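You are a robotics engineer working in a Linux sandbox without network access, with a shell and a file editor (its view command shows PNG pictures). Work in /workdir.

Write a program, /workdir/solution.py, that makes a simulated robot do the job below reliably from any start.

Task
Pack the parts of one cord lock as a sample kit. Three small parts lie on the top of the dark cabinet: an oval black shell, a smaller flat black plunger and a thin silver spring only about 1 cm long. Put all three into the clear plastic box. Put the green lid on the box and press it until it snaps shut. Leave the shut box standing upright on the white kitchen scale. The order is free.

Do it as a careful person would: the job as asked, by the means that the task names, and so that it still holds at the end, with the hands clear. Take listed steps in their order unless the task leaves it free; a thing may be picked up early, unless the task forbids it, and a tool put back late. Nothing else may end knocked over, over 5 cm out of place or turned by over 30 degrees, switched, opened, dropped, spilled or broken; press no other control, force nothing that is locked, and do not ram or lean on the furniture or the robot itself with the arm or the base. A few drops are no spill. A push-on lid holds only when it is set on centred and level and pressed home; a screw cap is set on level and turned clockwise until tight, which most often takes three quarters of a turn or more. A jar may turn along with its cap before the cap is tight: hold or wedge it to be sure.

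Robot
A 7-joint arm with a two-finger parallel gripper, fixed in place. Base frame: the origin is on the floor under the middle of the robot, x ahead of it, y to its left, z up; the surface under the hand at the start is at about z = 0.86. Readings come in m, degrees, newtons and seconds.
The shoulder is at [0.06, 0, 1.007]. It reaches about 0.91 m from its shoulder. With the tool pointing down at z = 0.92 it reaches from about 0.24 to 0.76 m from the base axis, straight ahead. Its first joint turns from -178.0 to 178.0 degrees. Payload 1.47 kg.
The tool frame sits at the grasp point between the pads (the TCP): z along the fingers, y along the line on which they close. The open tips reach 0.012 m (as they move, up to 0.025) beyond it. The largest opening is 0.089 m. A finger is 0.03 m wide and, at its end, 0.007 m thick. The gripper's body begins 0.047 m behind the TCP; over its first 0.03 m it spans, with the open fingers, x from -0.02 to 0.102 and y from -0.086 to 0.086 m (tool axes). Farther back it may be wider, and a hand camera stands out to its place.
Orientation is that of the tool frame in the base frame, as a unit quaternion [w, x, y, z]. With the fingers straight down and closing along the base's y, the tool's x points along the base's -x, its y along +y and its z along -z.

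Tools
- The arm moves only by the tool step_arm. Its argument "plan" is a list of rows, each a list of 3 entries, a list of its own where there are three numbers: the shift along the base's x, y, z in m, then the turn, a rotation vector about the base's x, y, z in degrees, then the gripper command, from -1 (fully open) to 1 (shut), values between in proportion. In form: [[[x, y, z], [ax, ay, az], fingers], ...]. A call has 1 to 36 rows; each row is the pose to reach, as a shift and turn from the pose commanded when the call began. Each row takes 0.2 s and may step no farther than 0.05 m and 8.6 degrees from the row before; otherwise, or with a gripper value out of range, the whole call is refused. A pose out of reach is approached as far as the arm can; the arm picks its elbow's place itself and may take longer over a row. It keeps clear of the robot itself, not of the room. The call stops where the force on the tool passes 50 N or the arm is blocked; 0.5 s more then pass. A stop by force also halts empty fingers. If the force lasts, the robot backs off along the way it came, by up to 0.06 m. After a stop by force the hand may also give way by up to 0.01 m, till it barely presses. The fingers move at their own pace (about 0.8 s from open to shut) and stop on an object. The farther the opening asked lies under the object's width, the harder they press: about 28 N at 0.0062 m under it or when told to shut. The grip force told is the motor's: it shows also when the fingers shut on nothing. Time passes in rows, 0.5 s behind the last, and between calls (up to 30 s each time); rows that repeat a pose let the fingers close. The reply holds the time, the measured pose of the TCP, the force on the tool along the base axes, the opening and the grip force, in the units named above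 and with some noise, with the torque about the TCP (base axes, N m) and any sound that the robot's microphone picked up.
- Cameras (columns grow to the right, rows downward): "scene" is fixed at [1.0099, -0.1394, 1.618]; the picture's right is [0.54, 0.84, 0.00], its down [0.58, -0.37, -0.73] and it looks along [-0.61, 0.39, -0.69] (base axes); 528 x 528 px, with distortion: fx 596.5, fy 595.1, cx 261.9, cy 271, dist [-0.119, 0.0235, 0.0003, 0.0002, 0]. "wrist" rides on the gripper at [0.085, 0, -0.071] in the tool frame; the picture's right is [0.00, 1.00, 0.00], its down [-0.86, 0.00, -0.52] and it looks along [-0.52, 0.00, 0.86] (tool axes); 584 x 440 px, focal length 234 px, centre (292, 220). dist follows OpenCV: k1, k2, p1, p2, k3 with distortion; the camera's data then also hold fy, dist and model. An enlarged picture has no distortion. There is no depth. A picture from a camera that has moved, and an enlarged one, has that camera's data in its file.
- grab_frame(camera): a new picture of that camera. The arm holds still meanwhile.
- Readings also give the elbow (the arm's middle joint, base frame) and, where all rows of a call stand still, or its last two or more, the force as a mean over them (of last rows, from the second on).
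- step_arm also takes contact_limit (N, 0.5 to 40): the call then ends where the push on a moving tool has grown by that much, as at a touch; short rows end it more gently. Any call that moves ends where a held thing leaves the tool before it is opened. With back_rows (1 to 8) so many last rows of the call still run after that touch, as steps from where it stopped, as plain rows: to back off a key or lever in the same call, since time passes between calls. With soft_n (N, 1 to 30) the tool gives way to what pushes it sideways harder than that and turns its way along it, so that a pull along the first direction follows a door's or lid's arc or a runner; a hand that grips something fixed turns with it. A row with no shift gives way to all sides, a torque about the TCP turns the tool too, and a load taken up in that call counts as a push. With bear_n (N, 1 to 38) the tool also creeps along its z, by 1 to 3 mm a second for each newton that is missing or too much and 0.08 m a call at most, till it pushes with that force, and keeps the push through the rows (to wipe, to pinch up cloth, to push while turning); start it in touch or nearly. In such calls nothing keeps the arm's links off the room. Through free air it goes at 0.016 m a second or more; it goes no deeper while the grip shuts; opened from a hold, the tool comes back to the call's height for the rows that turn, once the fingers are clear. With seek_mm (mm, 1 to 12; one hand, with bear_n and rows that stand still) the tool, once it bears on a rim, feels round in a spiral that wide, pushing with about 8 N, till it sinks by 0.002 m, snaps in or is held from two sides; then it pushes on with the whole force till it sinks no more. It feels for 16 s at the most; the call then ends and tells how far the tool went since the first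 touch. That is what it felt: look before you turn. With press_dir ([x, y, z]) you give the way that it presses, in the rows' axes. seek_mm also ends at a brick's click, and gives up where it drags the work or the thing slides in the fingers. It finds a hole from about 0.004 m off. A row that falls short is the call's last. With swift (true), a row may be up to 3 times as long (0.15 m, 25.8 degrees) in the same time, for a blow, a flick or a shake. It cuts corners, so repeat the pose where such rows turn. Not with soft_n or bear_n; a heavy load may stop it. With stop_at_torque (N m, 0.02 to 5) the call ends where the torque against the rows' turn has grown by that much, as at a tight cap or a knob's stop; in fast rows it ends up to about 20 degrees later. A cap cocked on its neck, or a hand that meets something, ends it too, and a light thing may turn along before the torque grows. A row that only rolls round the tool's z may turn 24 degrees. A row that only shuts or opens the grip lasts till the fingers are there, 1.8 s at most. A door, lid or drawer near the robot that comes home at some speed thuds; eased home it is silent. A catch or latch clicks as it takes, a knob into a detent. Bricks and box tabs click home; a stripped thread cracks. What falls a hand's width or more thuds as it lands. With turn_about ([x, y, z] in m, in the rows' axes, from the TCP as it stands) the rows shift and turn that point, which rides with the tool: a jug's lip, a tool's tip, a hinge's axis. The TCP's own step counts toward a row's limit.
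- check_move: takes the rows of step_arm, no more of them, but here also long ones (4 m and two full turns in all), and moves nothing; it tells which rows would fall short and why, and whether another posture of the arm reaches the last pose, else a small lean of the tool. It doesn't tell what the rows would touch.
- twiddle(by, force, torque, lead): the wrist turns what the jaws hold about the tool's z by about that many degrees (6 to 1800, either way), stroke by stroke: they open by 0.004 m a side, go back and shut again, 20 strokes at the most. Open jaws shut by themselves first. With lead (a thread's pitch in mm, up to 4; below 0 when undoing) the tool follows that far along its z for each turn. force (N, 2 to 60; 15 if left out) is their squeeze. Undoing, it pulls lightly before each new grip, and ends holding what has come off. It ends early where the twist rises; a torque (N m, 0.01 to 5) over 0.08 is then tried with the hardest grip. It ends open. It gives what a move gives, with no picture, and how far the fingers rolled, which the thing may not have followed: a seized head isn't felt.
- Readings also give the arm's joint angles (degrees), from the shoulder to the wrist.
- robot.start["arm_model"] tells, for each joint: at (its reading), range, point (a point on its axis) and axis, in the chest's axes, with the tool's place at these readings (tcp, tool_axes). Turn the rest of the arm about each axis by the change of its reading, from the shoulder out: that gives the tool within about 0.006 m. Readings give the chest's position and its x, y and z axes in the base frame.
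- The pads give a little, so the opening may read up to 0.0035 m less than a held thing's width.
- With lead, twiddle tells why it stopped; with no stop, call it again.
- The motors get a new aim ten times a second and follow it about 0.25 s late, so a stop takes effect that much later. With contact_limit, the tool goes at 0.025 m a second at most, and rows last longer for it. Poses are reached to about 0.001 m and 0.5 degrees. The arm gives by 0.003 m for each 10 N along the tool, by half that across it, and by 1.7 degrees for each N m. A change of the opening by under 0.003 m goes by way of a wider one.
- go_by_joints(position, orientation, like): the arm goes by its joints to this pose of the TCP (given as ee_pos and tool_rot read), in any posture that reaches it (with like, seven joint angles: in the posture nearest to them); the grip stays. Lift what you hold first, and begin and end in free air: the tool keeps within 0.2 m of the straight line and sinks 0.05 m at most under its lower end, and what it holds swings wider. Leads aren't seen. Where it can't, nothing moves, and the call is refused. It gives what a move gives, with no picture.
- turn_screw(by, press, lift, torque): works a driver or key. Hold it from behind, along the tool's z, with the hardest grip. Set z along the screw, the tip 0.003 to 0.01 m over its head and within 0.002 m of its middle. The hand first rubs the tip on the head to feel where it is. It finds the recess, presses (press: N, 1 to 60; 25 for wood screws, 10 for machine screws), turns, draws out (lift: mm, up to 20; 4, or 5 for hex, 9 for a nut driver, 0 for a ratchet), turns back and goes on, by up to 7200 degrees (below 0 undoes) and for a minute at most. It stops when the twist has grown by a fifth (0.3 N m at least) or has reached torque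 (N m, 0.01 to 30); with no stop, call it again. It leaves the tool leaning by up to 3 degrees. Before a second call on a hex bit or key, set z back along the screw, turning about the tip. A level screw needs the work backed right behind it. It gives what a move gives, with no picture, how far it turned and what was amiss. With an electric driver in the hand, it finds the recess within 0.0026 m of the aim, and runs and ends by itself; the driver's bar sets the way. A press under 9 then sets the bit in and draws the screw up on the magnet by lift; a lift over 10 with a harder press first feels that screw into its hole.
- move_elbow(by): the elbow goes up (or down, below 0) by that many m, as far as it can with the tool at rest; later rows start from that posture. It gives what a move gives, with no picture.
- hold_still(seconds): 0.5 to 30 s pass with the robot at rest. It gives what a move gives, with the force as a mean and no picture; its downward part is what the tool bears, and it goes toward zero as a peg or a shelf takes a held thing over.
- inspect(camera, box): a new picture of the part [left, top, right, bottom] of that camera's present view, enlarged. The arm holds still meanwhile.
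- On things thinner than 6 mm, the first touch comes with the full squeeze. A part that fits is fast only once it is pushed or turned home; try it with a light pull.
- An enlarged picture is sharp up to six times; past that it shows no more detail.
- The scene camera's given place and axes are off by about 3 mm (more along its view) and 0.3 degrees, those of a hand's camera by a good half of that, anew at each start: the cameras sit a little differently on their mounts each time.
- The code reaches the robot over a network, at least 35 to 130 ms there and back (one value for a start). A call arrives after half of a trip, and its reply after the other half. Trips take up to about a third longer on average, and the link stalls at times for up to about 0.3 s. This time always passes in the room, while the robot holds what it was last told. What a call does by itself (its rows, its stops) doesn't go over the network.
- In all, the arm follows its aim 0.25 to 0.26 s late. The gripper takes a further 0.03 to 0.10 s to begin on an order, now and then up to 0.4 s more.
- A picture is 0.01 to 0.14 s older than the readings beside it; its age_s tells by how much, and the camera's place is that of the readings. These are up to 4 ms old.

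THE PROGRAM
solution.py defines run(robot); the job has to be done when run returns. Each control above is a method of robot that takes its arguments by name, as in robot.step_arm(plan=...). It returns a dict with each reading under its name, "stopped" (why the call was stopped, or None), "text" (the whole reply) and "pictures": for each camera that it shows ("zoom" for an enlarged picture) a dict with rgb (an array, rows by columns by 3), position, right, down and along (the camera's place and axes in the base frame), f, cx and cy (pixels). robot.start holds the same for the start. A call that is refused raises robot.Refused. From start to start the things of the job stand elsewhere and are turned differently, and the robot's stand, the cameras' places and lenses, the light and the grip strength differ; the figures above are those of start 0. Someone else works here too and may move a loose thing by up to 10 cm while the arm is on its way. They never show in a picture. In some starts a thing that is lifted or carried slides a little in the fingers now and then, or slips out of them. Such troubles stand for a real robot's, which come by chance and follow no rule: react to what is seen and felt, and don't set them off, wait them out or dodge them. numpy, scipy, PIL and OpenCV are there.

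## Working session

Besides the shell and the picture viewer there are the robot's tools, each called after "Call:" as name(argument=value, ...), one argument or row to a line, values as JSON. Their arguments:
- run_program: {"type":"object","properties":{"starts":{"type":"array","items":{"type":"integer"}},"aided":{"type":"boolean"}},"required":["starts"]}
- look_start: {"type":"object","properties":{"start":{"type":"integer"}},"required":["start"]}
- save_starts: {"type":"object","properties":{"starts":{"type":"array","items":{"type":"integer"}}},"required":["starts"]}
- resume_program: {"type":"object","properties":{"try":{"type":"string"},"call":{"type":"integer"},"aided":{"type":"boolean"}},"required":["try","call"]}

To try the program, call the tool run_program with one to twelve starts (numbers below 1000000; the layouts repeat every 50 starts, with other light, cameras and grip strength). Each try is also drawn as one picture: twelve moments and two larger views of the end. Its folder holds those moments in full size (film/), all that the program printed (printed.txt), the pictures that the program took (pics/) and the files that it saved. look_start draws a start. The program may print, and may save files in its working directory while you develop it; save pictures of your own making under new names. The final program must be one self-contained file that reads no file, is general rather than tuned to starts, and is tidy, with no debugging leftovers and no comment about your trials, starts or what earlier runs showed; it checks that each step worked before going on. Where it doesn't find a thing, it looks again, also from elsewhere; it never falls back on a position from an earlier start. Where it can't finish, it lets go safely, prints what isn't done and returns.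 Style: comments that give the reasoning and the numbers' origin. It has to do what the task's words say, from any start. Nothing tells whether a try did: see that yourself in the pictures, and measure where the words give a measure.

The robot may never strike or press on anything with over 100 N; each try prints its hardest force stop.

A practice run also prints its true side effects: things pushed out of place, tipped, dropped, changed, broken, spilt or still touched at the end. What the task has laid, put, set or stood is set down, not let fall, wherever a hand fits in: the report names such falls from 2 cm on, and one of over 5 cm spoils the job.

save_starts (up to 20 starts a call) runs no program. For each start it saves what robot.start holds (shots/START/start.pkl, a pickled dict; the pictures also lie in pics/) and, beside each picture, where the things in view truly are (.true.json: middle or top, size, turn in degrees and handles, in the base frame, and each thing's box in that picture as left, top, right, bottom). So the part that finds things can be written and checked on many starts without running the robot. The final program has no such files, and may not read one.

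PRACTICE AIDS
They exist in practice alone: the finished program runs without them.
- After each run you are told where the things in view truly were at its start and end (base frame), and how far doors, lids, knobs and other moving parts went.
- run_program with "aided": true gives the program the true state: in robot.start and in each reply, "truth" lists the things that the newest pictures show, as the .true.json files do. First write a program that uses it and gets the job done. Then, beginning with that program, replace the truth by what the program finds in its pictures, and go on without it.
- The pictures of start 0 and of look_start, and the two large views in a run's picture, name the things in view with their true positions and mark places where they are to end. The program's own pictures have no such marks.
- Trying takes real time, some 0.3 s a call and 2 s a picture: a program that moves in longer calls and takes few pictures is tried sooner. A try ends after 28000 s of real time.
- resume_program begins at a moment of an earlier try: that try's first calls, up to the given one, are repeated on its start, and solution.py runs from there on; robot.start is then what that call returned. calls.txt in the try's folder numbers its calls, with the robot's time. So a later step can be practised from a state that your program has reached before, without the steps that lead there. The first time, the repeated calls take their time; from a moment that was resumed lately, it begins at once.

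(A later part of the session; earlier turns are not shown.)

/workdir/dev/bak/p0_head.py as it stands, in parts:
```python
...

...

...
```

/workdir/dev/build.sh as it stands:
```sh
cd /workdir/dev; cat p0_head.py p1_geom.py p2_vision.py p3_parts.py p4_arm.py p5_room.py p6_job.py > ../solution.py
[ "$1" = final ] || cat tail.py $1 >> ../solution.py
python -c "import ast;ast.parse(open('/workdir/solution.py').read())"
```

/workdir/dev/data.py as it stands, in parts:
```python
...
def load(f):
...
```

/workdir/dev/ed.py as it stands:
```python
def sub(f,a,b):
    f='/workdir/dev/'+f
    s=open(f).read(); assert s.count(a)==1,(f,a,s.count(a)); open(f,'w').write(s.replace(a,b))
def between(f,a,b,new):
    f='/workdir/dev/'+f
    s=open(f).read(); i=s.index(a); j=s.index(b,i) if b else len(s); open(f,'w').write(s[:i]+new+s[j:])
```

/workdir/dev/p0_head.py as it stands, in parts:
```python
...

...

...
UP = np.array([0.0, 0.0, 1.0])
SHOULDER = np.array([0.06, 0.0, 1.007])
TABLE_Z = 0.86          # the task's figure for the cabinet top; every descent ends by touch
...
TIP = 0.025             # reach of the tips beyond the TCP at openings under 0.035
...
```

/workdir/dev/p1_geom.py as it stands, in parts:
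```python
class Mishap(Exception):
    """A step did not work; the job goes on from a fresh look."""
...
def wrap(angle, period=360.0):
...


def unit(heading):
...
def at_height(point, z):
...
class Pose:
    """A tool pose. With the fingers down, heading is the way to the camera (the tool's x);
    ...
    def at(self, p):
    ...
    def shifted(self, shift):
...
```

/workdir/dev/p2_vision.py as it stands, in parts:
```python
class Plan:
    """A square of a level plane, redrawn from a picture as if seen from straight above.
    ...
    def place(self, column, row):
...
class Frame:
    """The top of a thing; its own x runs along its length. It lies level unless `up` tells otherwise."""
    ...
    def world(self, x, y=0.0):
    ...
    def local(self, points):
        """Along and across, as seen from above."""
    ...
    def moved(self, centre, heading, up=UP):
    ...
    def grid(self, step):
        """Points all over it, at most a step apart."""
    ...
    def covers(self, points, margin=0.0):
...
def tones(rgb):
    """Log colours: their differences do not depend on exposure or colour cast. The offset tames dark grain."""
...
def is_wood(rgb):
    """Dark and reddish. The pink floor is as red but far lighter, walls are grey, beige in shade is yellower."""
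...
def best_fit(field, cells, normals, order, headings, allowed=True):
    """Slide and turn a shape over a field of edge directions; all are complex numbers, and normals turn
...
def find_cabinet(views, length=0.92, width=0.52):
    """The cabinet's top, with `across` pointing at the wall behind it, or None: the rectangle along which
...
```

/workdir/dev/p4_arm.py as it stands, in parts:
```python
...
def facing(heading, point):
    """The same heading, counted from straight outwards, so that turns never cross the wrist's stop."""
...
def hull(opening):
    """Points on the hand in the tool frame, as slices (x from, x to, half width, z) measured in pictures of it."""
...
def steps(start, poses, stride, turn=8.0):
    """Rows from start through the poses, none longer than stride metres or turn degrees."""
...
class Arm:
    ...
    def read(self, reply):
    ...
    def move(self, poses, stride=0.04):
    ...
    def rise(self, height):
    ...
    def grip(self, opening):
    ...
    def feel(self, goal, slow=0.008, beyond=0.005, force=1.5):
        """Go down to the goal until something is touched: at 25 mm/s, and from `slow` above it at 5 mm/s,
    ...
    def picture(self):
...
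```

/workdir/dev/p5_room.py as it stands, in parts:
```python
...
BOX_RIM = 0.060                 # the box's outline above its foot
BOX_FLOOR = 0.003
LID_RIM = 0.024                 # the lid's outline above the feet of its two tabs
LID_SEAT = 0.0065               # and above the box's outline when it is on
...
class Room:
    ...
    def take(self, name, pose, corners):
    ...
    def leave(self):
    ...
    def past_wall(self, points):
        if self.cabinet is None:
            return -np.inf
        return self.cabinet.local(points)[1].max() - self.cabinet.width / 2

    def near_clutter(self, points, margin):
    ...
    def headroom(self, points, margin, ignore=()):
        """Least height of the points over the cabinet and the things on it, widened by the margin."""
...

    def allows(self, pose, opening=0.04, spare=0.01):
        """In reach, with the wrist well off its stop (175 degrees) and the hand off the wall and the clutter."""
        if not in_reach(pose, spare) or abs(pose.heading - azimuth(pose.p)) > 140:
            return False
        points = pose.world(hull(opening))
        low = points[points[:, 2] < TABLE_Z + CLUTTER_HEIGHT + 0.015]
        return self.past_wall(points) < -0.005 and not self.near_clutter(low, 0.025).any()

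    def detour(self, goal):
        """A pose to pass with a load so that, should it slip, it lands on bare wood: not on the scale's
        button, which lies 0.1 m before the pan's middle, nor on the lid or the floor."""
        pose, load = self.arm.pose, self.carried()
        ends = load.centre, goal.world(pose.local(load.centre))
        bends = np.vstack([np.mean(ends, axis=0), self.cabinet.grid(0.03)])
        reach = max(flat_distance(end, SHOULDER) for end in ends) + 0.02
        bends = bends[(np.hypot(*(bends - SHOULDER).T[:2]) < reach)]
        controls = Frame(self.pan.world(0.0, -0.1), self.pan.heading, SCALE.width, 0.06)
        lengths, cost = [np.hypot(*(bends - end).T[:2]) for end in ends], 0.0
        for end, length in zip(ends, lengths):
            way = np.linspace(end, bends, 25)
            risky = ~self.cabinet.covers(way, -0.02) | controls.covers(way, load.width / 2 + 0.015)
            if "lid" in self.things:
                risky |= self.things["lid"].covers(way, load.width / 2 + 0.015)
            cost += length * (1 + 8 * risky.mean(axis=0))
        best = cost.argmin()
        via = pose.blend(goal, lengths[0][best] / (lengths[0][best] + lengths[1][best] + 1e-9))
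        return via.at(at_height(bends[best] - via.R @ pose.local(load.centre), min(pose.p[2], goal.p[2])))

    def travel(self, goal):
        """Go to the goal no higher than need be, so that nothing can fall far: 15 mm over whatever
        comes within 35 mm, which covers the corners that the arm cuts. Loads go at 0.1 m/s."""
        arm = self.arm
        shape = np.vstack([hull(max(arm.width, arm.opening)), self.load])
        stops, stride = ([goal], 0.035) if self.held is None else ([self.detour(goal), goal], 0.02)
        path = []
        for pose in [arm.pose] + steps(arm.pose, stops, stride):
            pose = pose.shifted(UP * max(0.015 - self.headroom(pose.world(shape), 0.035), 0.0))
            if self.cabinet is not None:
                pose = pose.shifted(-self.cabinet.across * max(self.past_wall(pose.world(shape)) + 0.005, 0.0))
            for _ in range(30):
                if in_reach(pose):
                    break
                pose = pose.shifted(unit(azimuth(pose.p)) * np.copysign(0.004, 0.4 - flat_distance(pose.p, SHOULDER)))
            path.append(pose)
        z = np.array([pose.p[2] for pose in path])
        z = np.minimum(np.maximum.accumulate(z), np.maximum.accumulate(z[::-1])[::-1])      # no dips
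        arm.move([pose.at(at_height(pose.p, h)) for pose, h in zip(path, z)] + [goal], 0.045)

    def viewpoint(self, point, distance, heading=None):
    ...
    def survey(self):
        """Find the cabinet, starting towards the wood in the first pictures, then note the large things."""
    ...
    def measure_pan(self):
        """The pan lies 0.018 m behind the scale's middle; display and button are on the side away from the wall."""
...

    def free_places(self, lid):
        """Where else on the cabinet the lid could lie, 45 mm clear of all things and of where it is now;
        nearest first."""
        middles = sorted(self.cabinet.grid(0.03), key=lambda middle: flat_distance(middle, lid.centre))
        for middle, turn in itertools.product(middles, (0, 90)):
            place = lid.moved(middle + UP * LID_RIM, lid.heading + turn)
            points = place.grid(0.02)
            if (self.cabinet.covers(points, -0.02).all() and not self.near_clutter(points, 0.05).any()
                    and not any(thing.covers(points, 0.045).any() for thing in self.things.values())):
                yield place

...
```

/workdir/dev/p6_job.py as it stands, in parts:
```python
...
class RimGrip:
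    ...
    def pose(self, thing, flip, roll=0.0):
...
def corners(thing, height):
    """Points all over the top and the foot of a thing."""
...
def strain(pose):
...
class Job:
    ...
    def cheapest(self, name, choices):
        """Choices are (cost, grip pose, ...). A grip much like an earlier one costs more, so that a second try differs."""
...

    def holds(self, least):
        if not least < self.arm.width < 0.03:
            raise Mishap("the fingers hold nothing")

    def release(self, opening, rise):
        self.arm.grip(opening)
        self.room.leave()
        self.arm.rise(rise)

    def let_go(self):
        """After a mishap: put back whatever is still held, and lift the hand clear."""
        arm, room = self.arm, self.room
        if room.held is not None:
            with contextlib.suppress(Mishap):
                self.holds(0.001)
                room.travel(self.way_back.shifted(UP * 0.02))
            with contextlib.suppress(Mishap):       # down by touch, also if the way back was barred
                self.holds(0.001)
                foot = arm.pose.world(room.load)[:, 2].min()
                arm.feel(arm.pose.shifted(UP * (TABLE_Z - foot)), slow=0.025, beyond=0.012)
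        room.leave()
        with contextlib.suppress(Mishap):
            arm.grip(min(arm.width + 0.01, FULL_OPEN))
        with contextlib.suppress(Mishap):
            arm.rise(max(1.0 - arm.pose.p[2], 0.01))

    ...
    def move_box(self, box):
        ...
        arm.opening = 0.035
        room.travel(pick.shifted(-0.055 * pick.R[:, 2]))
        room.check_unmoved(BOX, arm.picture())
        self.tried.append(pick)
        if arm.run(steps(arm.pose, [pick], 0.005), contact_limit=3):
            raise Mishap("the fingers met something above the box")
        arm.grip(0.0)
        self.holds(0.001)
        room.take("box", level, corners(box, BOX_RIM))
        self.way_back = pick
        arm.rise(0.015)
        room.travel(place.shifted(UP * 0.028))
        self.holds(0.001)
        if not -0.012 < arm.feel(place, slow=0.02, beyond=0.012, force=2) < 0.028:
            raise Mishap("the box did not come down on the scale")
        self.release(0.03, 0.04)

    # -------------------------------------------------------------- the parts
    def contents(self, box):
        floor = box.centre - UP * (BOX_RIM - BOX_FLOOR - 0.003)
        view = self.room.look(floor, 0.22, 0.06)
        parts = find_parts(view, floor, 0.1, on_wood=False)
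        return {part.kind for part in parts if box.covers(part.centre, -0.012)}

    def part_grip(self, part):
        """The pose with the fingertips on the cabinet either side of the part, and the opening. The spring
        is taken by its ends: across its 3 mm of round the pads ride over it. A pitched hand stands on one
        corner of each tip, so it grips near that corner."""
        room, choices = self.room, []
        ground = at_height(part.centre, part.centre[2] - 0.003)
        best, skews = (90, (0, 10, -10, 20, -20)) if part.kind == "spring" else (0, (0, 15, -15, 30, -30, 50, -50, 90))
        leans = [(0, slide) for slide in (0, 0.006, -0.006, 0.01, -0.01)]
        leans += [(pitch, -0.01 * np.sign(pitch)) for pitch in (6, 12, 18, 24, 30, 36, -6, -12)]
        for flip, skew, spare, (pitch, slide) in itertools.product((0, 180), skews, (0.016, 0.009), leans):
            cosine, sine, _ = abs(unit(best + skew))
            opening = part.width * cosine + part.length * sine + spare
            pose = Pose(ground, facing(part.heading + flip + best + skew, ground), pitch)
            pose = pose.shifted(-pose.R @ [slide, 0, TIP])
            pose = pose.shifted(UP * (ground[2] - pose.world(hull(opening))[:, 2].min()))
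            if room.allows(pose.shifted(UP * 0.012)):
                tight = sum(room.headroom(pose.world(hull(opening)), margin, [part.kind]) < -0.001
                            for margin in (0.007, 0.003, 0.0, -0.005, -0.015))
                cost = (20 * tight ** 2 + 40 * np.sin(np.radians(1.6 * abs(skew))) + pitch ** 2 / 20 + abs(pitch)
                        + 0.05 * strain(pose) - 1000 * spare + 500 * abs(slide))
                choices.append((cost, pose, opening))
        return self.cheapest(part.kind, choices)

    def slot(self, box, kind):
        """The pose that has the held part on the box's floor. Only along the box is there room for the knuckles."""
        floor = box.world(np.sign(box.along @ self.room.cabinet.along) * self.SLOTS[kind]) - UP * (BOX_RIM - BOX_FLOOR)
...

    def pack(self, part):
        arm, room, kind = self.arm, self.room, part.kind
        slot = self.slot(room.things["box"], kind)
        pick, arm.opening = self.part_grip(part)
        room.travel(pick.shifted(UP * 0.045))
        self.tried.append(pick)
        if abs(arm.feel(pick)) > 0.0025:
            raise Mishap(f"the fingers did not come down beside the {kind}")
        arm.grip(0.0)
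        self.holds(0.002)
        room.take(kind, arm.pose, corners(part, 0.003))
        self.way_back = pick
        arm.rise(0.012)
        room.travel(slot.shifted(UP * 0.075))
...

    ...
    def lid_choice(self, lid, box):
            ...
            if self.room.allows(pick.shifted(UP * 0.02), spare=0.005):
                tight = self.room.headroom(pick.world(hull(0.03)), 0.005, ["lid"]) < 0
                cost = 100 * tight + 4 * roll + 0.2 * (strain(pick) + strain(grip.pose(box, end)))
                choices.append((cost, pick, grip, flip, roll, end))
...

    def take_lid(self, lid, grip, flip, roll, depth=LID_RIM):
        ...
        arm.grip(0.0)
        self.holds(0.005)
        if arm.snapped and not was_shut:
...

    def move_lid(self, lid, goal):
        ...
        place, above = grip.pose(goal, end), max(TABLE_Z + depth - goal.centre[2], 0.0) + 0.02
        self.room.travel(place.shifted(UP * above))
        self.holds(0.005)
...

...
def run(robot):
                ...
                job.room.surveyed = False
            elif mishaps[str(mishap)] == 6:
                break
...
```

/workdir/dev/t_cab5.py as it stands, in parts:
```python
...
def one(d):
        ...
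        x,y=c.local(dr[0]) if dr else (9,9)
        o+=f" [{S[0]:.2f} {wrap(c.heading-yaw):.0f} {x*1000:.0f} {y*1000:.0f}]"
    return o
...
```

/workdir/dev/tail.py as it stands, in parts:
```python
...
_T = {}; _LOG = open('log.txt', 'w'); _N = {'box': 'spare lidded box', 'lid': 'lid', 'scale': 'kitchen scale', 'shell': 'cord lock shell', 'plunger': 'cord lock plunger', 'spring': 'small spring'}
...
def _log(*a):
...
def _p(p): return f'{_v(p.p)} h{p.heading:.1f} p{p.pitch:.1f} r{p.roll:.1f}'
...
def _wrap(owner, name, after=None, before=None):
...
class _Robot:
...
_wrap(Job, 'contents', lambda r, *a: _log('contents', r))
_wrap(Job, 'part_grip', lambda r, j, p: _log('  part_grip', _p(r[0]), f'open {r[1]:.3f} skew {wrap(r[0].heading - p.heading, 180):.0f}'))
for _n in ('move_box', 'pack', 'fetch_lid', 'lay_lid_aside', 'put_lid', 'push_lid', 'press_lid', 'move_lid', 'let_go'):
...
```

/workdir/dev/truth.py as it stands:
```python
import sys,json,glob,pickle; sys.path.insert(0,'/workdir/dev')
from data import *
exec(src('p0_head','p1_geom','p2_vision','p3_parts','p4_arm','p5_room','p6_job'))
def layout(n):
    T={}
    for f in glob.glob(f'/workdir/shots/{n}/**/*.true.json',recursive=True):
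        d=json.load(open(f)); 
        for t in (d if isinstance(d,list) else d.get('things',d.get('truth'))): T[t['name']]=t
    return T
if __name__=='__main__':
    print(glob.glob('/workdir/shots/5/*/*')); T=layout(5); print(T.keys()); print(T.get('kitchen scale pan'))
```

View /workdir/dev/m.png

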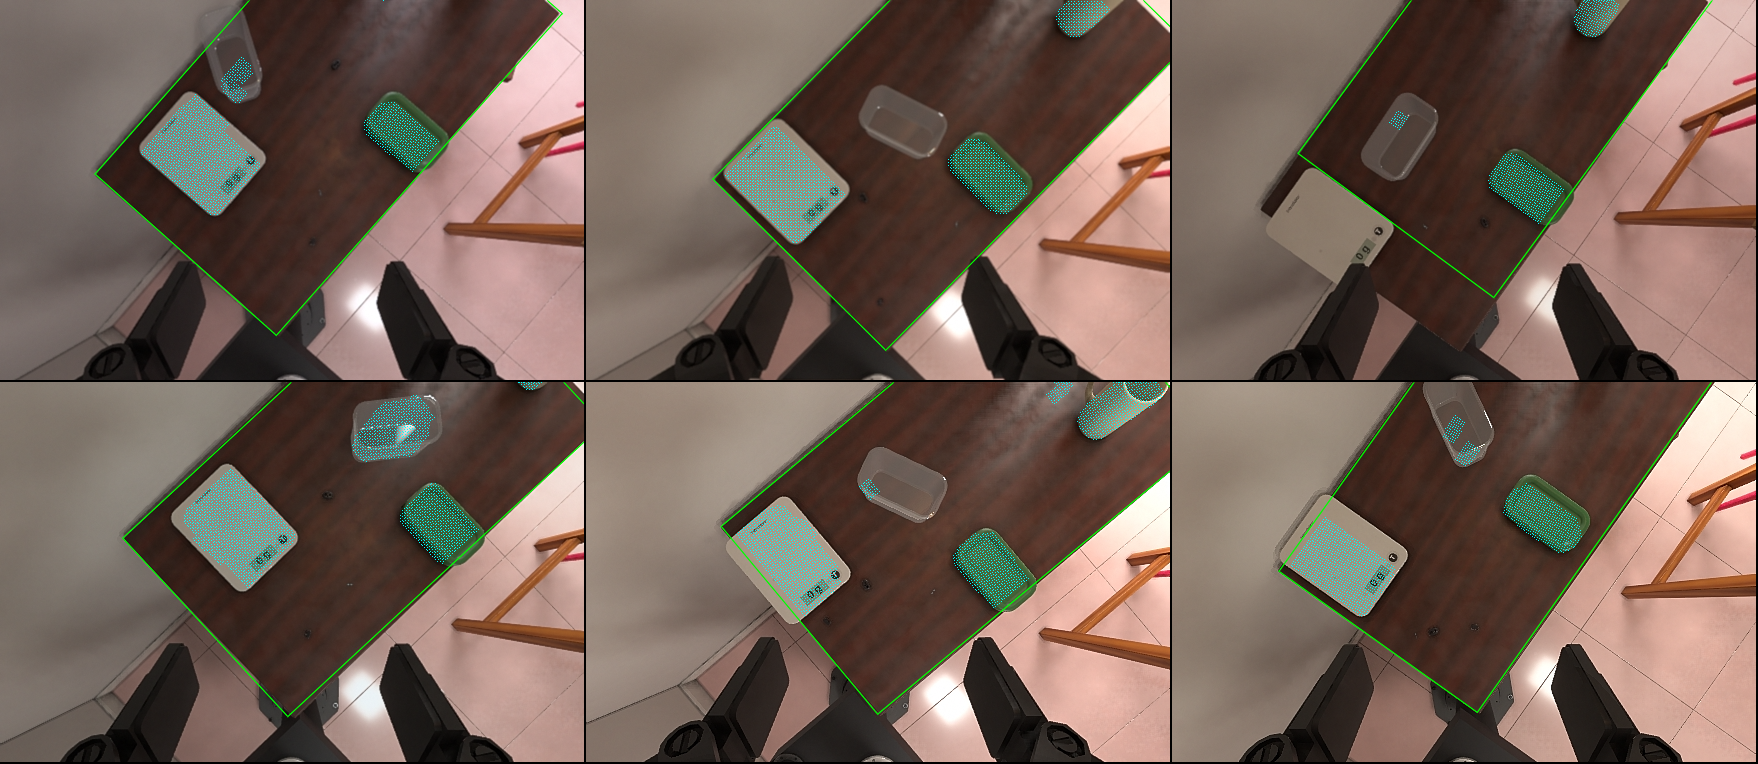

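```bash
cd /workdir/dev; cat > /tmp/e6.py <<'EOF'
import sys; sys.path.insert(0,'/workdir/dev')
from ed import *
between('p2_vision.py','def best_fit(','class Outline:','''def best_fit(plan, layers, headings, allowed=True):
    """Slide and turn a shape over a plan. Each layer is a field with the shape's points and their weights,
    as complex numbers; the weights turn `order` times as fast as the shape. Returns score, place and heading."""
    cells = len(plan.seen)
    size = [fft.next_fast_len(cells + int(abs(layers[0][1]).max() / plan.step) + 1)] * 2      # nothing wraps round
    spectra = [fft.fft2(layer[0].astype("c8"), size) for layer in layers]
    best = 0.0, plan.centre, 0.0
    for heading in headings:
        turn, product = np.exp(1j * np.radians(heading)), 0.0
        for spectrum, (_, points, weights, order) in zip(spectra, layers):
            places, kernel = np.round(points * turn / plan.step), np.zeros(size, "c8")
            np.add.at(kernel, (places.imag.astype(int), places.real.astype(int)), weights * turn ** order)
            product += spectrum * fft.fft2(kernel).conj()
        score = allowed * fft.ifft2(product).real[:cells, :cells]
        if score.max() > best[0]:
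            best = float(score.max()), plan.points.reshape(-1, 3)[score.argmax()], heading
    return best


''')
between('p2_vision.py','        score, cell, heading = best_fit','    def refine','''        score, centre, heading = best_fit(plan, [(field, self.points, self.normals ** 2 * self.weights, 2)],
                                          range(0, 180, 3), wanted)
        return score, Frame(centre, heading, self.length, self.width)

''')
between('p2_vision.py','def find_cabinet(','def find_clutter','''def find_cabinet(views, length=0.92, width=0.52):
    """The cabinet's top, with `across` pointing at the wall behind it, or None: the rectangle that holds most
    wood, and along which that most often meets something lighter in a sharp edge. Glare has no such edge."""
    wood, edges = False, 0.0
    for view in views:
        plan = Plan(view, at_height(SHOULDER, TABLE_Z), 1.27, 0.005)
        shown = ndimage.binary_opening(is_wood(plan.rgb) & plan.seen, iterations=2)
        light = cv2.GaussianBlur(tones(plan.rgb).mean(axis=-1), (0, 0), 1.0)
        slope = np.gradient(light, axis=1) + 1j * np.gradient(light, axis=0)
        slope *= ndimage.binary_dilation(shown, iterations=5) & ndimage.binary_erosion(plan.seen, iterations=3)
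        wood, edges = wood | shown, edges + slope * abs(slope) / (abs(slope) ** 2 + 0.12 ** 2) / len(views)
    sides = [(normal, normal * (out / 2 + 1j * along))
             for normal, out, size in ((1, length, width), (-1, length, width), (1j, width, length), (-1j, width, length))
             for along in np.arange(-size / 2, size / 2, plan.step)]
    normals, border = np.array(sides).T
    inside = Frame(np.zeros(3), 0.0, length - 0.02, width - 0.02).grid(0.02) @ (1, 1j, 0)
    # A metre of edge counts 1, and a top full of wood 4.
    layers = [(edges, border, normals * plan.step, 1), (wood, inside, 4 / len(inside), 0)]
    rough = best_fit(plan, layers, range(0, 180, 2))[2]
    score, centre, heading = best_fit(plan, layers, rough + np.arange(-2, 2.1, 0.25))
    if score < 2.0:
        return None
    return Frame(centre, heading + 180 * (unit(heading + 90) @ (centre - SHOULDER) < 0), length, width)


''')
EOF
python /tmp/e6.py; sed -i 's/{S\[0\]:.2f} {wrap(c.heading-yaw):.0f} {x\*1000:.0f} {y\*1000:.0f}/{S[1]:.1f} {wrap(c.heading-yaw):.1f} {c.local(np.array(T["lid"]["centre"]))[0]*1000 if "lid" in T else 0:.0f} {(c.centre-[0,0,0])@c.along*1000:.0f}/' t_cab5.py; timeout 570 python t_cab5.py 032 029 028 010 | sed 's/ \[\([0-9.]*\) \([-0-9.]*\) [-0-9]* / [\1 \2 /g'
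```

```text
2.2926459312438965
32 12 [3.8 0.2 -28] [4.2 0.2 -28] | 32 15 [3.5 -0.2 663] [3.9 -0.5 661] | 32 17 [4.3 0.2 218] [4.6 0.0 216] | 32 18 [3.4 -0.5 616] [3.7 -0.5 616] | 32 19 [4.1 0.0 -30] [4.5 0.2 -28] | 32 2 [3.6 -1.0 606] [3.9 -1.0 606] | 32 20 [3.6 0.2 667] [3.8 -0.2 663] | 32 21 [3.4 -0.5 672] [3.7 -1.0 663] | 32 22 [3.6 -0.5 666] [3.9 -0.5 666] | 32 4 [3.5 -0.5 661] [3.8 -0.8 659] | 32 5 [4.6 0.2 20] [4.7 0.2 20] | 32 9 [3.7 -0.8 660] [3.9 -0.8 660] | 29 10 [3.6 -0.5 662] [3.9 -0.2 663] | 29 11 [3.1 -1.0 707] [3.4 0.2 647] | 29 12 [3.8 0.2 -28] [4.2 0.2 -28] | 29 13 [4.4 -0.2 22] [4.6 -0.2 22] | 29 14 [3.2 -1.0 657] [3.5 -0.2 663] | 29 15 [3.5 0.0 665] [3.8 0.2 667] | 29 16 [4.5 -0.2 220] [4.7 -0.2 217] | 29 2 [3.6 -1.0 606] [3.9 -1.0 606] | 29 4 [3.5 -0.8 659] [3.6 -0.8 659] | 29 5 [4.6 0.2 20] [4.7 0.2 20] | 29 7 [4.2 -0.2 68] [4.4 0.2 67] | 29 9 [3.7 -0.8 660] [3.9 -0.8 660] | 28 0 [4.5 -0.2 213] [4.7 -0.2 213] | 28 1 [3.8 0.2 672] [4.1 0.0 665] | 28 12 [3.8 0.2 -28] [4.3 0.2 -28] | 28 3 [4.3 -0.5 214] [4.5 -0.2 217] | 28 5 [4.6 0.2 20] [4.7 0.2 20] | 28 6 [3.3 -1.0 657] [3.6 -0.5 666] | 28 8 [3.4 -0.5 671] [3.6 -0.5 676] | 28 9 [3.7 -0.8 660] [3.9 -0.8 660] | 10 1 [3.4 -0.5 667] | 10 10 [3.0 -0.5 662] | 10 12 [3.4 0.5 -25] | 10 16 [4.3 -0.2 220] | 10 19 [4.2 -0.2 -32] | 10 2 [3.2 -1.0 606] | 10 3 [4.3 0.2 222] | 10 4 [3.2 -0.5 666] | 10 5 [4.7 0.0 18] | 10 7 [4.4 0.2 67] | 10 8 [2.9 -0.5 671] | 10 9 [3.0 -1.0 663]
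```

```bash
cd /workdir; awk '/^\[174/{f=1} f' runs/032_start5/log.txt | grep -v "match\|refine box\|scale\|LET_GO\|contents\|CHECK" | cut -c1-165 | head -50
```

```text
[174 371.4]   grip 0.0000 -> 0.0121
[175 372.8] PUT_LID 
[177 379.5]   refine lid 0.77 (0.3093,0.6513,0.9654) h134.3 170.0x98.0  err along 2.1 across -1.2 yaw -0.7 tilt 3 z [0.95, 0.972]
[179 384.5]   feel 14.0 xy err 0.6 at (0.2778,0.6167,0.9825) h135.1 p0.1 r0.2 w 0.0
[179 384.5] MISHAP the fingers hold nothing
[179 384.5] MISHAP the fingers hold nothing
[179 384.5] MISHAP the fingers hold nothing
[180 386.0]   grip 0.0100 -> 0.0101
[183 390.9]   refine lid 0.38 (0.2875,0.6377,0.9013) h136.1 170.0x98.0  err along 8.7 across 6.1 yaw 0.1 tilt 12 z [0.924, 0.961]
[183 390.9]   refine lid 0.70 (0.2991,0.6369,0.9398) h136.2 170.0x98.0  err along -0.2 across -1.4 yaw 0.2 tilt 12 z [0.924, 0.961]
[183 390.9]   refine lid 0.58 (0.2984,0.6375,0.9400) h136.2 170.0x98.0  err along 0.7 across -1.3 yaw 0.2 tilt 12 z [0.924, 0.961]
[183 390.9]   refine lid 1.00 (0.2972,0.6369,0.9477) h136.2 170.0x98.0  err along 1.2 across -1.0 yaw 0.2 tilt 12 z [0.924, 0.961]
[183 390.9]   refine lid 0.98 (0.2972,0.6369,0.9477) h136.2 170.0x98.0  err along 1.2 across -1.0 yaw 0.2 tilt 12 z [0.924, 0.961]
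[183 390.9]   refine lid 1.00 (0.2972,0.6369,0.9477) h136.2 170.0x98.0  err along 1.2 across -1.0 yaw 0.2 tilt 12 z [0.924, 0.961]
[183 390.9] LAY_LID_ASIDE 
[183 390.9] MOVE_LID 
[185 395.5]   refine lid 0.86 (0.2965,0.6371,0.9492) h136.2 170.0x98.0  err along 1.9 across -1.0 yaw 0.2 tilt 12 z [0.924, 0.961]
[186 400.7]   feel -1.3 xy err 0.5 at (0.2644,0.6027,0.9612) h135.8 p0.0 r16.6 w 0.0299
[188 403.6]   grip 0.0000 -> 0.012
[192 422.6]   feel 4.1 xy err 0.6 at (0.1313,0.4663,0.9121) h136.0 p0.2 r0.2 w 0.012
[193 424.0]   grip 0.0240 -> 0.0243
[196 428.7]   refine lid 1.00 (0.1604,0.4973,0.8837) h136.1 170.0x98.0  err along 1.4 across -0.5 yaw 0.1 tilt 0 z [0.87, 0.887]
[196 428.7]   refine lid 0.34 (0.1618,0.4914,0.9035) h135.9 170.0x98.0  err along -3.8 across 2.8 yaw -0.1 tilt 0 z [0.87, 0.887]
[196 428.7]   refine lid 1.00 (0.1604,0.4973,0.8838) h136.1 170.0x98.0  err along 1.3 across -0.5 yaw 0.1 tilt 0 z [0.87, 0.887]
[200 434.2] FETCH_LID 
[204 441.0]   refine lid 1.00 (0.1603,0.4973,0.8837) h136.1 170.0x98.0  err along 1.4 across -0.4 yaw 0.1 tilt 0 z [0.87, 0.887]
[204 441.0]   refine lid 0.00 (0.1579,0.4923,0.9265) h141.0 170.0x98.0  err along 0.1 across 4.8 yaw 5.0 tilt 0 z [0.87, 0.887]
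[204 441.0]   refine lid 0.92 (0.1600,0.4974,0.8832) h136.1 170.0x98.0  err along 1.7 across -0.4 yaw 0.1 tilt 0 z [0.87, 0.887]
[206 444.8]   refine lid 0.78 (0.1597,0.4976,0.8848) h135.9 170.0x98.0  err along 2.1 across -0.2 yaw -0.1 tilt 0 z [0.87, 0.887]
[207 449.7]   feel -0.2 xy err 0.2 at (0.1309,0.4670,0.9078) h136.0 p0.2 r0.2 w 0.0302
[209 452.5]   grip 0.0000 -> 0.0119
[210 454.0] PUT_LID 
[211 456.4]   STOP stopped in row 9: the held thing left the tool; the commanded pose is now the measured one
[211 456.4] MISHAP the arm stopped in row 9: the held thing left the tool
[211 456.4] MISHAP the fingers hold nothing
[211 456.4] MISHAP the fingers hold nothing
[212 457.8]   grip 0.0100 -> 0.0099
[215 462.5]   refine lid 0.81 (0.2146,0.5525,0.8826) h134.9 170.0x98.0  err along 1.4 across -0.8 yaw -0.1 tilt 7 z [0.867, 0.896]
[215 462.5]   refine lid 0.81 (0.2143,0.5528,0.8820) h134.9 170.0x98.0  err along 1.7 across -0.8 yaw -0.1 tilt 7 z [0.867, 0.896]
[215 462.5]   refine lid 0.83 (0.2145,0.5523,0.8840) h134.8 170.0x98.0  err along 1.3 across -0.6 yaw -0.2 tilt 7 z [0.867, 0.896]
[215 462.5]   refine lid 1.00 (0.2140,0.5519,0.8859) h134.8 170.0x98.0  err along 1.4 across -0.6 yaw -0.2 tilt 7 z [0.867, 0.896]
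[215 462.5]   refine lid 1.00 (0.2139,0.5519,0.8858) h134.9 170.0x98.0  err along 1.4 across -0.6 yaw -0.1 tilt 7 z [0.867, 0.896]
[215 462.5]   refine lid 1.00 (0.2140,0.5519,0.8858) h134.9 170.0x98.0  err along 1.4 across -0.6 yaw -0.1 tilt 7 z [0.867, 0.896]
[219 467.8] FETCH_LID 
[223 474.7]   refine lid 0.81 (0.2150,0.5524,0.8846) h134.8 170.0x98.0  err along 1.0 across -1.0 yaw -0.2 tilt 7 z [0.867, 0.896]
[223 474.7]   refine lid 0.81 (0.2150,0.5524,0.8845) h134.8 170.0x98.0  err along 1.0 across -1.0 yaw -0.2 tilt 7 z [0.867, 0.896]
[223 474.7]   refine lid 0.39 (0.2235,0.5506,0.9140) h135.1 170.0x98.0  err along -6.3 across -5.8 yaw 0.1 tilt 7 z [0.867, 0.896]
[223 474.7]   refine lid 1.00 (0.2141,0.5516,0.8868) h134.8 170.0x98.0  err along 1.1 across -0.6 yaw -0.2 tilt 7 z [0.867, 0.896]
[223 474.7]   refine lid 1.00 (0.2140,0.5516,0.8868) h134.8 170.0x98.0  err along 1.1 across -0.6 yaw -0.2 tilt 7 z [0.867, 0.896]
[223 474.7]   refine lid 1.00 (0.2141,0.5516,0.8868) h134.8 170.0x98.0  err along 1.1 across -0.6 yaw -0.2 tilt 7 z [0.867, 0.896]
```

```bash
cd /workdir/dev; cat > x_push.py <<'EOF'

def _variants(robot):
    robot = _Robot(robot); job = Job(robot); arm, room = job.arm, job.room
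    room.survey(); room.measure_pan(); pan = room.pan
    arm.opening = 0.0
    start = Pose(pan.world(-0.12, -0.02) + UP * (TIP - 0.012), pan.heading + 90)
    room.travel(start.shifted(UP * 0.03)); arm.move([start], 0.01)
    for limit in (0.7, 1.0, 1.5, 3, 6):
        t = arm.run(steps(arm.pose, [arm.pose.shifted(pan.along * 0.04)], 0.005), contact_limit=limit)
        f = robot.hold_still(seconds=0.5)['wrist_force']; arm.picture()
        _log('RES', limit, t, np.round(pan.local(arm.measured.p), 4), f, _T['kitchen scale']['centre'])
        arm.move([arm.pose.shifted(-pan.along * 0.02)], 0.01)
    arm.rise(0.1)
    for k in range(4):
        t = arm.run(steps(arm.pose, [Pose(arm.pose.p + (-1) ** k * np.array([0.1, -0.15, 0.02]), arm.pose.heading + (-1) ** k * 60, 20 * (k % 2 == 0))], 0.02), contact_limit=(1.0, 1.0, 0.6, 0.6)[k])
        _log('RES free', t)
run = _variants
EOF
bash build.sh x_push.py
```

```text
(no output)
```

Call:
run_program(
  starts=[0],
  aided=true,
)

```text
start 0: the program ran to its end; ended at 82 s after 36 calls; force stops 0; side effects: none; picture: runs/039_start0/film.png
truly, at the start (base frame, m): cord lock shell middle [0.32, 0.202, 0.863], turned 152.0 degrees; spare lidded box middle [0.639, 0.226, 0.89], turned 142.0 degrees; cord lock plunger middle [0.424, 0.358, 0.862], turned 102.0 degrees; kitchen scale pan top [0.478, 0.523, 0.878], turned -45.0 degrees; lid middle [0.479, 0.086, 0.878], turned 45.0 degrees
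truly, at the end (base frame, m): cord lock shell middle [0.32, 0.202, 0.863], turned 152.0 degrees; spare lidded box middle [0.639, 0.226, 0.89], turned 142.0 degrees; cord lock plunger middle [0.424, 0.358, 0.862], turned 102.0 degrees; kitchen scale pan top [0.496, 0.505, 0.878], turned -45.0 degrees; kitchen scale middle [0.483, 0.492, 0.869], turned -45.0 degrees; kitchen scale tare button middle [0.462, 0.392, 0.879], slid to -0.0 (shut 0.0, open 0.002)
truly, parts that move: kitchen scale tare button slides from 0 (shut) to 2 (open) mm: -0 at the start, -0 to -0 on the way, -0 at the end
```

```bash
cd /workdir; d=$(ls -d runs/* | tail -1); echo $d; grep "RES\|MISHAP\|Error\|clutter" $d/log.txt | cut -c1-150
```

```text
runs/039_start0
[  7  15.6] clutter 0.92 451 [(35, 10), (35, 15), (35, 20), (40, -10), (40, -5), (40, 10), (40, 15), (40, 20), (40, 25), (45, -10), (45, -5), (45, 15)
[ 14  27.6] RES 0.7 True [-0.097  -0.0202] [-0.7, 0.0, -0.3] [0.467, 0.509, 0.869]
[ 18  32.0] RES 1.0 True [-0.0948 -0.0213] [-0.5, 1.4, -0.1] [0.469, 0.506, 0.869]
[ 22  36.3] RES 1.5 True [-0.0916 -0.0196] [0.6, -0.2, 1.3] [0.47, 0.505, 0.869]
[ 26  40.7] RES 3 True [-0.0901 -0.0207] [-1.1, 0.1, -0.5] [0.473, 0.503, 0.869]
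[ 30  45.7] RES 6 True [-0.0733 -0.0215] [0.6, -0.6, -0.8] [0.483, 0.492, 0.869]
[ 33  57.9] RES free False
[ 34  65.8] RES free False
[ 35  73.7] RES free False
[ 36  81.5] RES free False
```

```bash
cd /workdir/dev; cat > /tmp/e7.py <<'EOF'
import sys; sys.path.insert(0,'/workdir/dev')
from ed import *
sub('p5_room.py','''        return self.cabinet.local(points)[1].max() - self.cabinet.width / 2
''','''        return self.cabinet.local(points)[1].max() - self.cabinet.width / 2 + 0.012      # the edge is known to 8 mm
''')
sub('p5_room.py','self.past_wall(points) < -0.005 and','self.past_wall(points) < 0 and')
sub('p5_room.py','max(self.past_wall(pose.world(shape)) + 0.005, 0.0)','max(self.past_wall(pose.world(shape)), 0.0)')
sub('p5_room.py','''    def travel(self, goal):
        """Go to the goal no higher than need be, so that nothing can fall far: 15 mm over whatever
        comes within 35 mm, which covers the corners that the arm cuts. Loads go at 0.1 m/s."""
''','''    def travel(self, goal, wary=False):
        """Go to the goal no higher than need be, so that nothing can fall far: 15 mm over whatever
        comes within 35 mm, which covers the corners that the arm cuts. Loads go at 0.1 m/s.
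        If wary, the load goes over the scale by touch: it takes 3 N to shift that."""
''')
sub('p5_room.py','''        arm.move([pose.at(at_height(pose.p, h)) for pose, h in zip(path, z)] + [goal], 0.045)
''','''        path = [pose.at(at_height(pose.p, h)) for pose, h in zip(path, z)] + [goal]
        free = len(path)
        if wary:
            free = max(1, np.argmax([self.things["scale"].covers(pose.world(self.load), 0.03).any() for pose in path]))
        arm.move(path[:free], 0.045)
        if wary and arm.run(steps(arm.pose, path[free:], 0.045), contact_limit=1.5):
            raise Mishap("the box met the scale")
''')
sub('p5_room.py','''            if "lid" in self.things:
                risky |= self.things["lid"].covers(way, load.width / 2 + 0.015)
''','''            if "lid" in self.things:
                risky |= self.things["lid"].covers(way, load.width / 2 + 0.015)
            if "box" in self.things:
                risky |= self.things["scale"].covers(way, 0.01) & ~self.things["box"].covers(way)
''')
sub('p5_room.py','''it lands on bare wood: not on the scale's
        button, which lies 0.1 m before the pan's middle, nor on the lid or the floor."""''','''it lands on bare wood or in the box: not on
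        the lid, the floor or the scale, least of all on its button, which lies 0.1 m before the pan's middle."""''')
sub('p5_room.py','''    def free_places(self''','''    def in_the_open(self, point):
        """Whether the hand could stand there turned any way: its fingers need 35 mm, and its knuckles,
        which only the box is high enough to meet, 70 mm."""
        return self.cabinet.covers(point, -0.04) and not any(
            self.things[name].covers(point, margin)
            for name, margin in (("scale", 0.035), ("lid", 0.035), ("box", 0.07)) if name in self.things)

    def free_places(self''')
between('p6_job.py','        room.take("box", level','    # -------------------------------------------------------------- the parts','''        room.take("box", level, corners(box, BOX_RIM + DROOP))
        self.way_back = pick
        arm.rise(0.015)
        room.travel(place.shifted(UP * (DROOP + 0.015)), wary=True)
        self.holds("box")
        # If one end lands first, 6 N turn the box level in the fingers. The next look tells how it stands.
        arm.feel(place, slow=0.025, beyond=0.008, force=6)
        self.release(0.03, 0.04)

''')
between('p6_job.py','    def part_grip(','    def slot(','''    def part_grips(self, part, skews):
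        """Free poses with the fingertips on the cabinet either side of the part, each with its cost and opening.
        `skews` gives the cost of each angle to a grip across it. A pitched hand stands on one corner
        of each tip, so it grips near that corner."""
        room, choices = self.room, []
        ground = at_height(part.centre, TABLE_Z)
        leans = [(0, slide) for slide in (0, 0.006, -0.006, 0.01, -0.01)]
        leans += [(pitch, -np.sign(pitch) * min(0.004 + 0.0005 * abs(pitch), 0.0125))
                  for pitch in (6, 12, 18, 24, 30, 36, 42, -6, -12)]
        for flip, sign, skew, spare, (pitch, slide) in itertools.product((0, 180), (1, -1), skews, (0.016, 0.009), leans):
            opening = unit(skew) @ (part.width, part.length, 0) + spare
            pose = Pose(ground, facing(part.heading + flip + sign * skew, ground), pitch)
            pose = pose.shifted(-pose.R @ [slide, 0, TIP])
            pose = pose.shifted(UP * (TABLE_Z - pose.world(hull(opening))[:, 2].min()))
            if room.allows(pose.shifted(UP * 0.012)) and room.fits(pose, opening, 0.001, part.kind):
                cost = (skews[skew] + pitch ** 2 / 20 + abs(pitch) + 0.05 * strain(pose) - 1000 * spare + 500 * abs(slide)
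                        + sum(20 for margin in (0.004, 0.008) if not room.fits(pose, opening, margin, part.kind)))
                choices.append((cost, pose, opening))
        return choices

    def straddle(self, part, pose, opening):
        self.arm.opening = opening
        self.room.travel(pose.shifted(UP * 0.045))
        self.tried.append(pose)
        if abs(self.arm.feel(pose)) > 0.0025:
            raise Mishap(f"the fingers did not come down beside the {part.kind}")

    def slide_out(self, part):
        """Where there is no room to grip a part, cage it loosely between the fingers and slide it into the open."""
        arm, room, choices = self.arm, self.room, []
        for (cost, pose, opening), way in itertools.product(self.part_grips(part, {0: 0, 20: 0, 40: 5, 60: 15}), (1, -1)):
            for length in np.arange(0.02, 0.2, 0.02):
                shift = way * length * pose.R[:, 1]
                end = pose.shifted(shift)
                if not (room.allows(end.shifted(UP * 0.012)) and room.fits(end, part.width + 0.003, 0.001, part.kind)):
                    break
                if room.in_the_open(part.centre + shift):
                    choices.append((cost + 200 * length, pose, opening, shift))
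                    break
        pose, opening, shift = self.cheapest(part.kind, choices)
        self.straddle(part, pose, opening)
        arm.grip(part.width + 0.003)
        if arm.run(steps(arm.pose, [arm.pose.shifted(shift + UP * 0.0003)] * 3, 0.005), contact_limit=5):
            raise Mishap(f"the {part.kind} could not be slid out")
        room.things[part.kind] = part.moved(part.centre + shift, pose.heading)
        arm.rise(0.04)

''')
between('p6_job.py','        slot = self.slot(room.things["box"], kind)','        room.take(kind','''        slot = self.slot(room.things["box"], kind)
        # The spring must be taken squarely by its ends: the pads ride over its 3 mm of round, or shoot it away.
        choices = self.part_grips(part, {90: 0, 83: 15} if kind == "spring" else {0: 0, 15: 16, 30: 30, 50: 40, 90: 24})
        if not choices:
            self.slide_out(part)
            return
        pick, opening = self.cheapest(kind, choices)
        self.straddle(part, pick, opening)
        arm.grip(0.0)
        self.holds(kind)
''')
sub('p5_room.py','''    def allows(self''','''    def fits(self, pose, opening, margin, name):
        """Whether the hand, at work on the named thing, keeps that far from all the others."""
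        return self.headroom(pose.world(hull(opening)), margin, [name]) > -0.001

    def allows(self''')
sub('p6_job.py','''                tight = self.room.headroom(pick.world(hull(0.03)), 0.005, ["lid"]) < 0
''','''                tight = not self.room.fits(pick, 0.03, 0.005, "lid")
''')
between('p6_job.py','    def holds(self','    def release','''    def holds(self, name):
        """The lid's rim reads 12 mm, the box's 7 mm, and the parts 10 to 23 mm; empty fingers read 0."""
        if not 0.003 < self.arm.width < 0.03:
            raise Mishap(f"the fingers do not hold the {name}")

''')
s=open('p6_job.py').read()
s=s.replace('self.holds(0.005)','self.holds("lid")').replace('self.holds(0.002)','self.holds(kind)')
s=s.replace('''        self.holds(0.001)
        room.take("box"''','''        self.holds("box")
        room.take("box"''').replace('self.holds(0.001)','self.holds("load")')
s=s.replace('slow=0.025, beyond=0.012)\n        room.leave()','slow=0.025, beyond=DROOP + 0.012)\n        room.leave()')
s=s.replace("self.room.travel(place.shifted(UP * above))","self.room.travel(place.shifted(UP * above), wary=arm.snapped)")
s=s.replace("elif mishaps[str(mishap)] == 6:","elif mishaps[str(mishap)] == 7:")
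open('p6_job.py','w').write(s)
sub('p5_room.py','LID_RIM = 0.024 ','''DROOP = 0.02                    # by which an end of the box may sink if it turns in the fingers
LID_RIM = 0.024 ''')
sub('tail.py',"""_wrap(Job, 'part_grip', lambda r, j, p: _log('  part_grip', _p(r[0]), f'open {r[1]:.3f} skew {wrap(r[0].heading - p.heading, 180):.0f}'))""","""_wrap(Job, 'straddle', before=lambda j, p, pose, o: _log('  part_grip', _p(pose), f'open {o:.3f} skew {wrap(pose.heading - p.heading, 180):.0f}'))""")
sub('tail.py',"'pack', ","'pack', 'slide_out', ")
EOF
python /tmp/e7.py; grep -n "holds(" p6_job.py | wc -l; bash build.sh; cp p*.py bak/
```

```text
11
```

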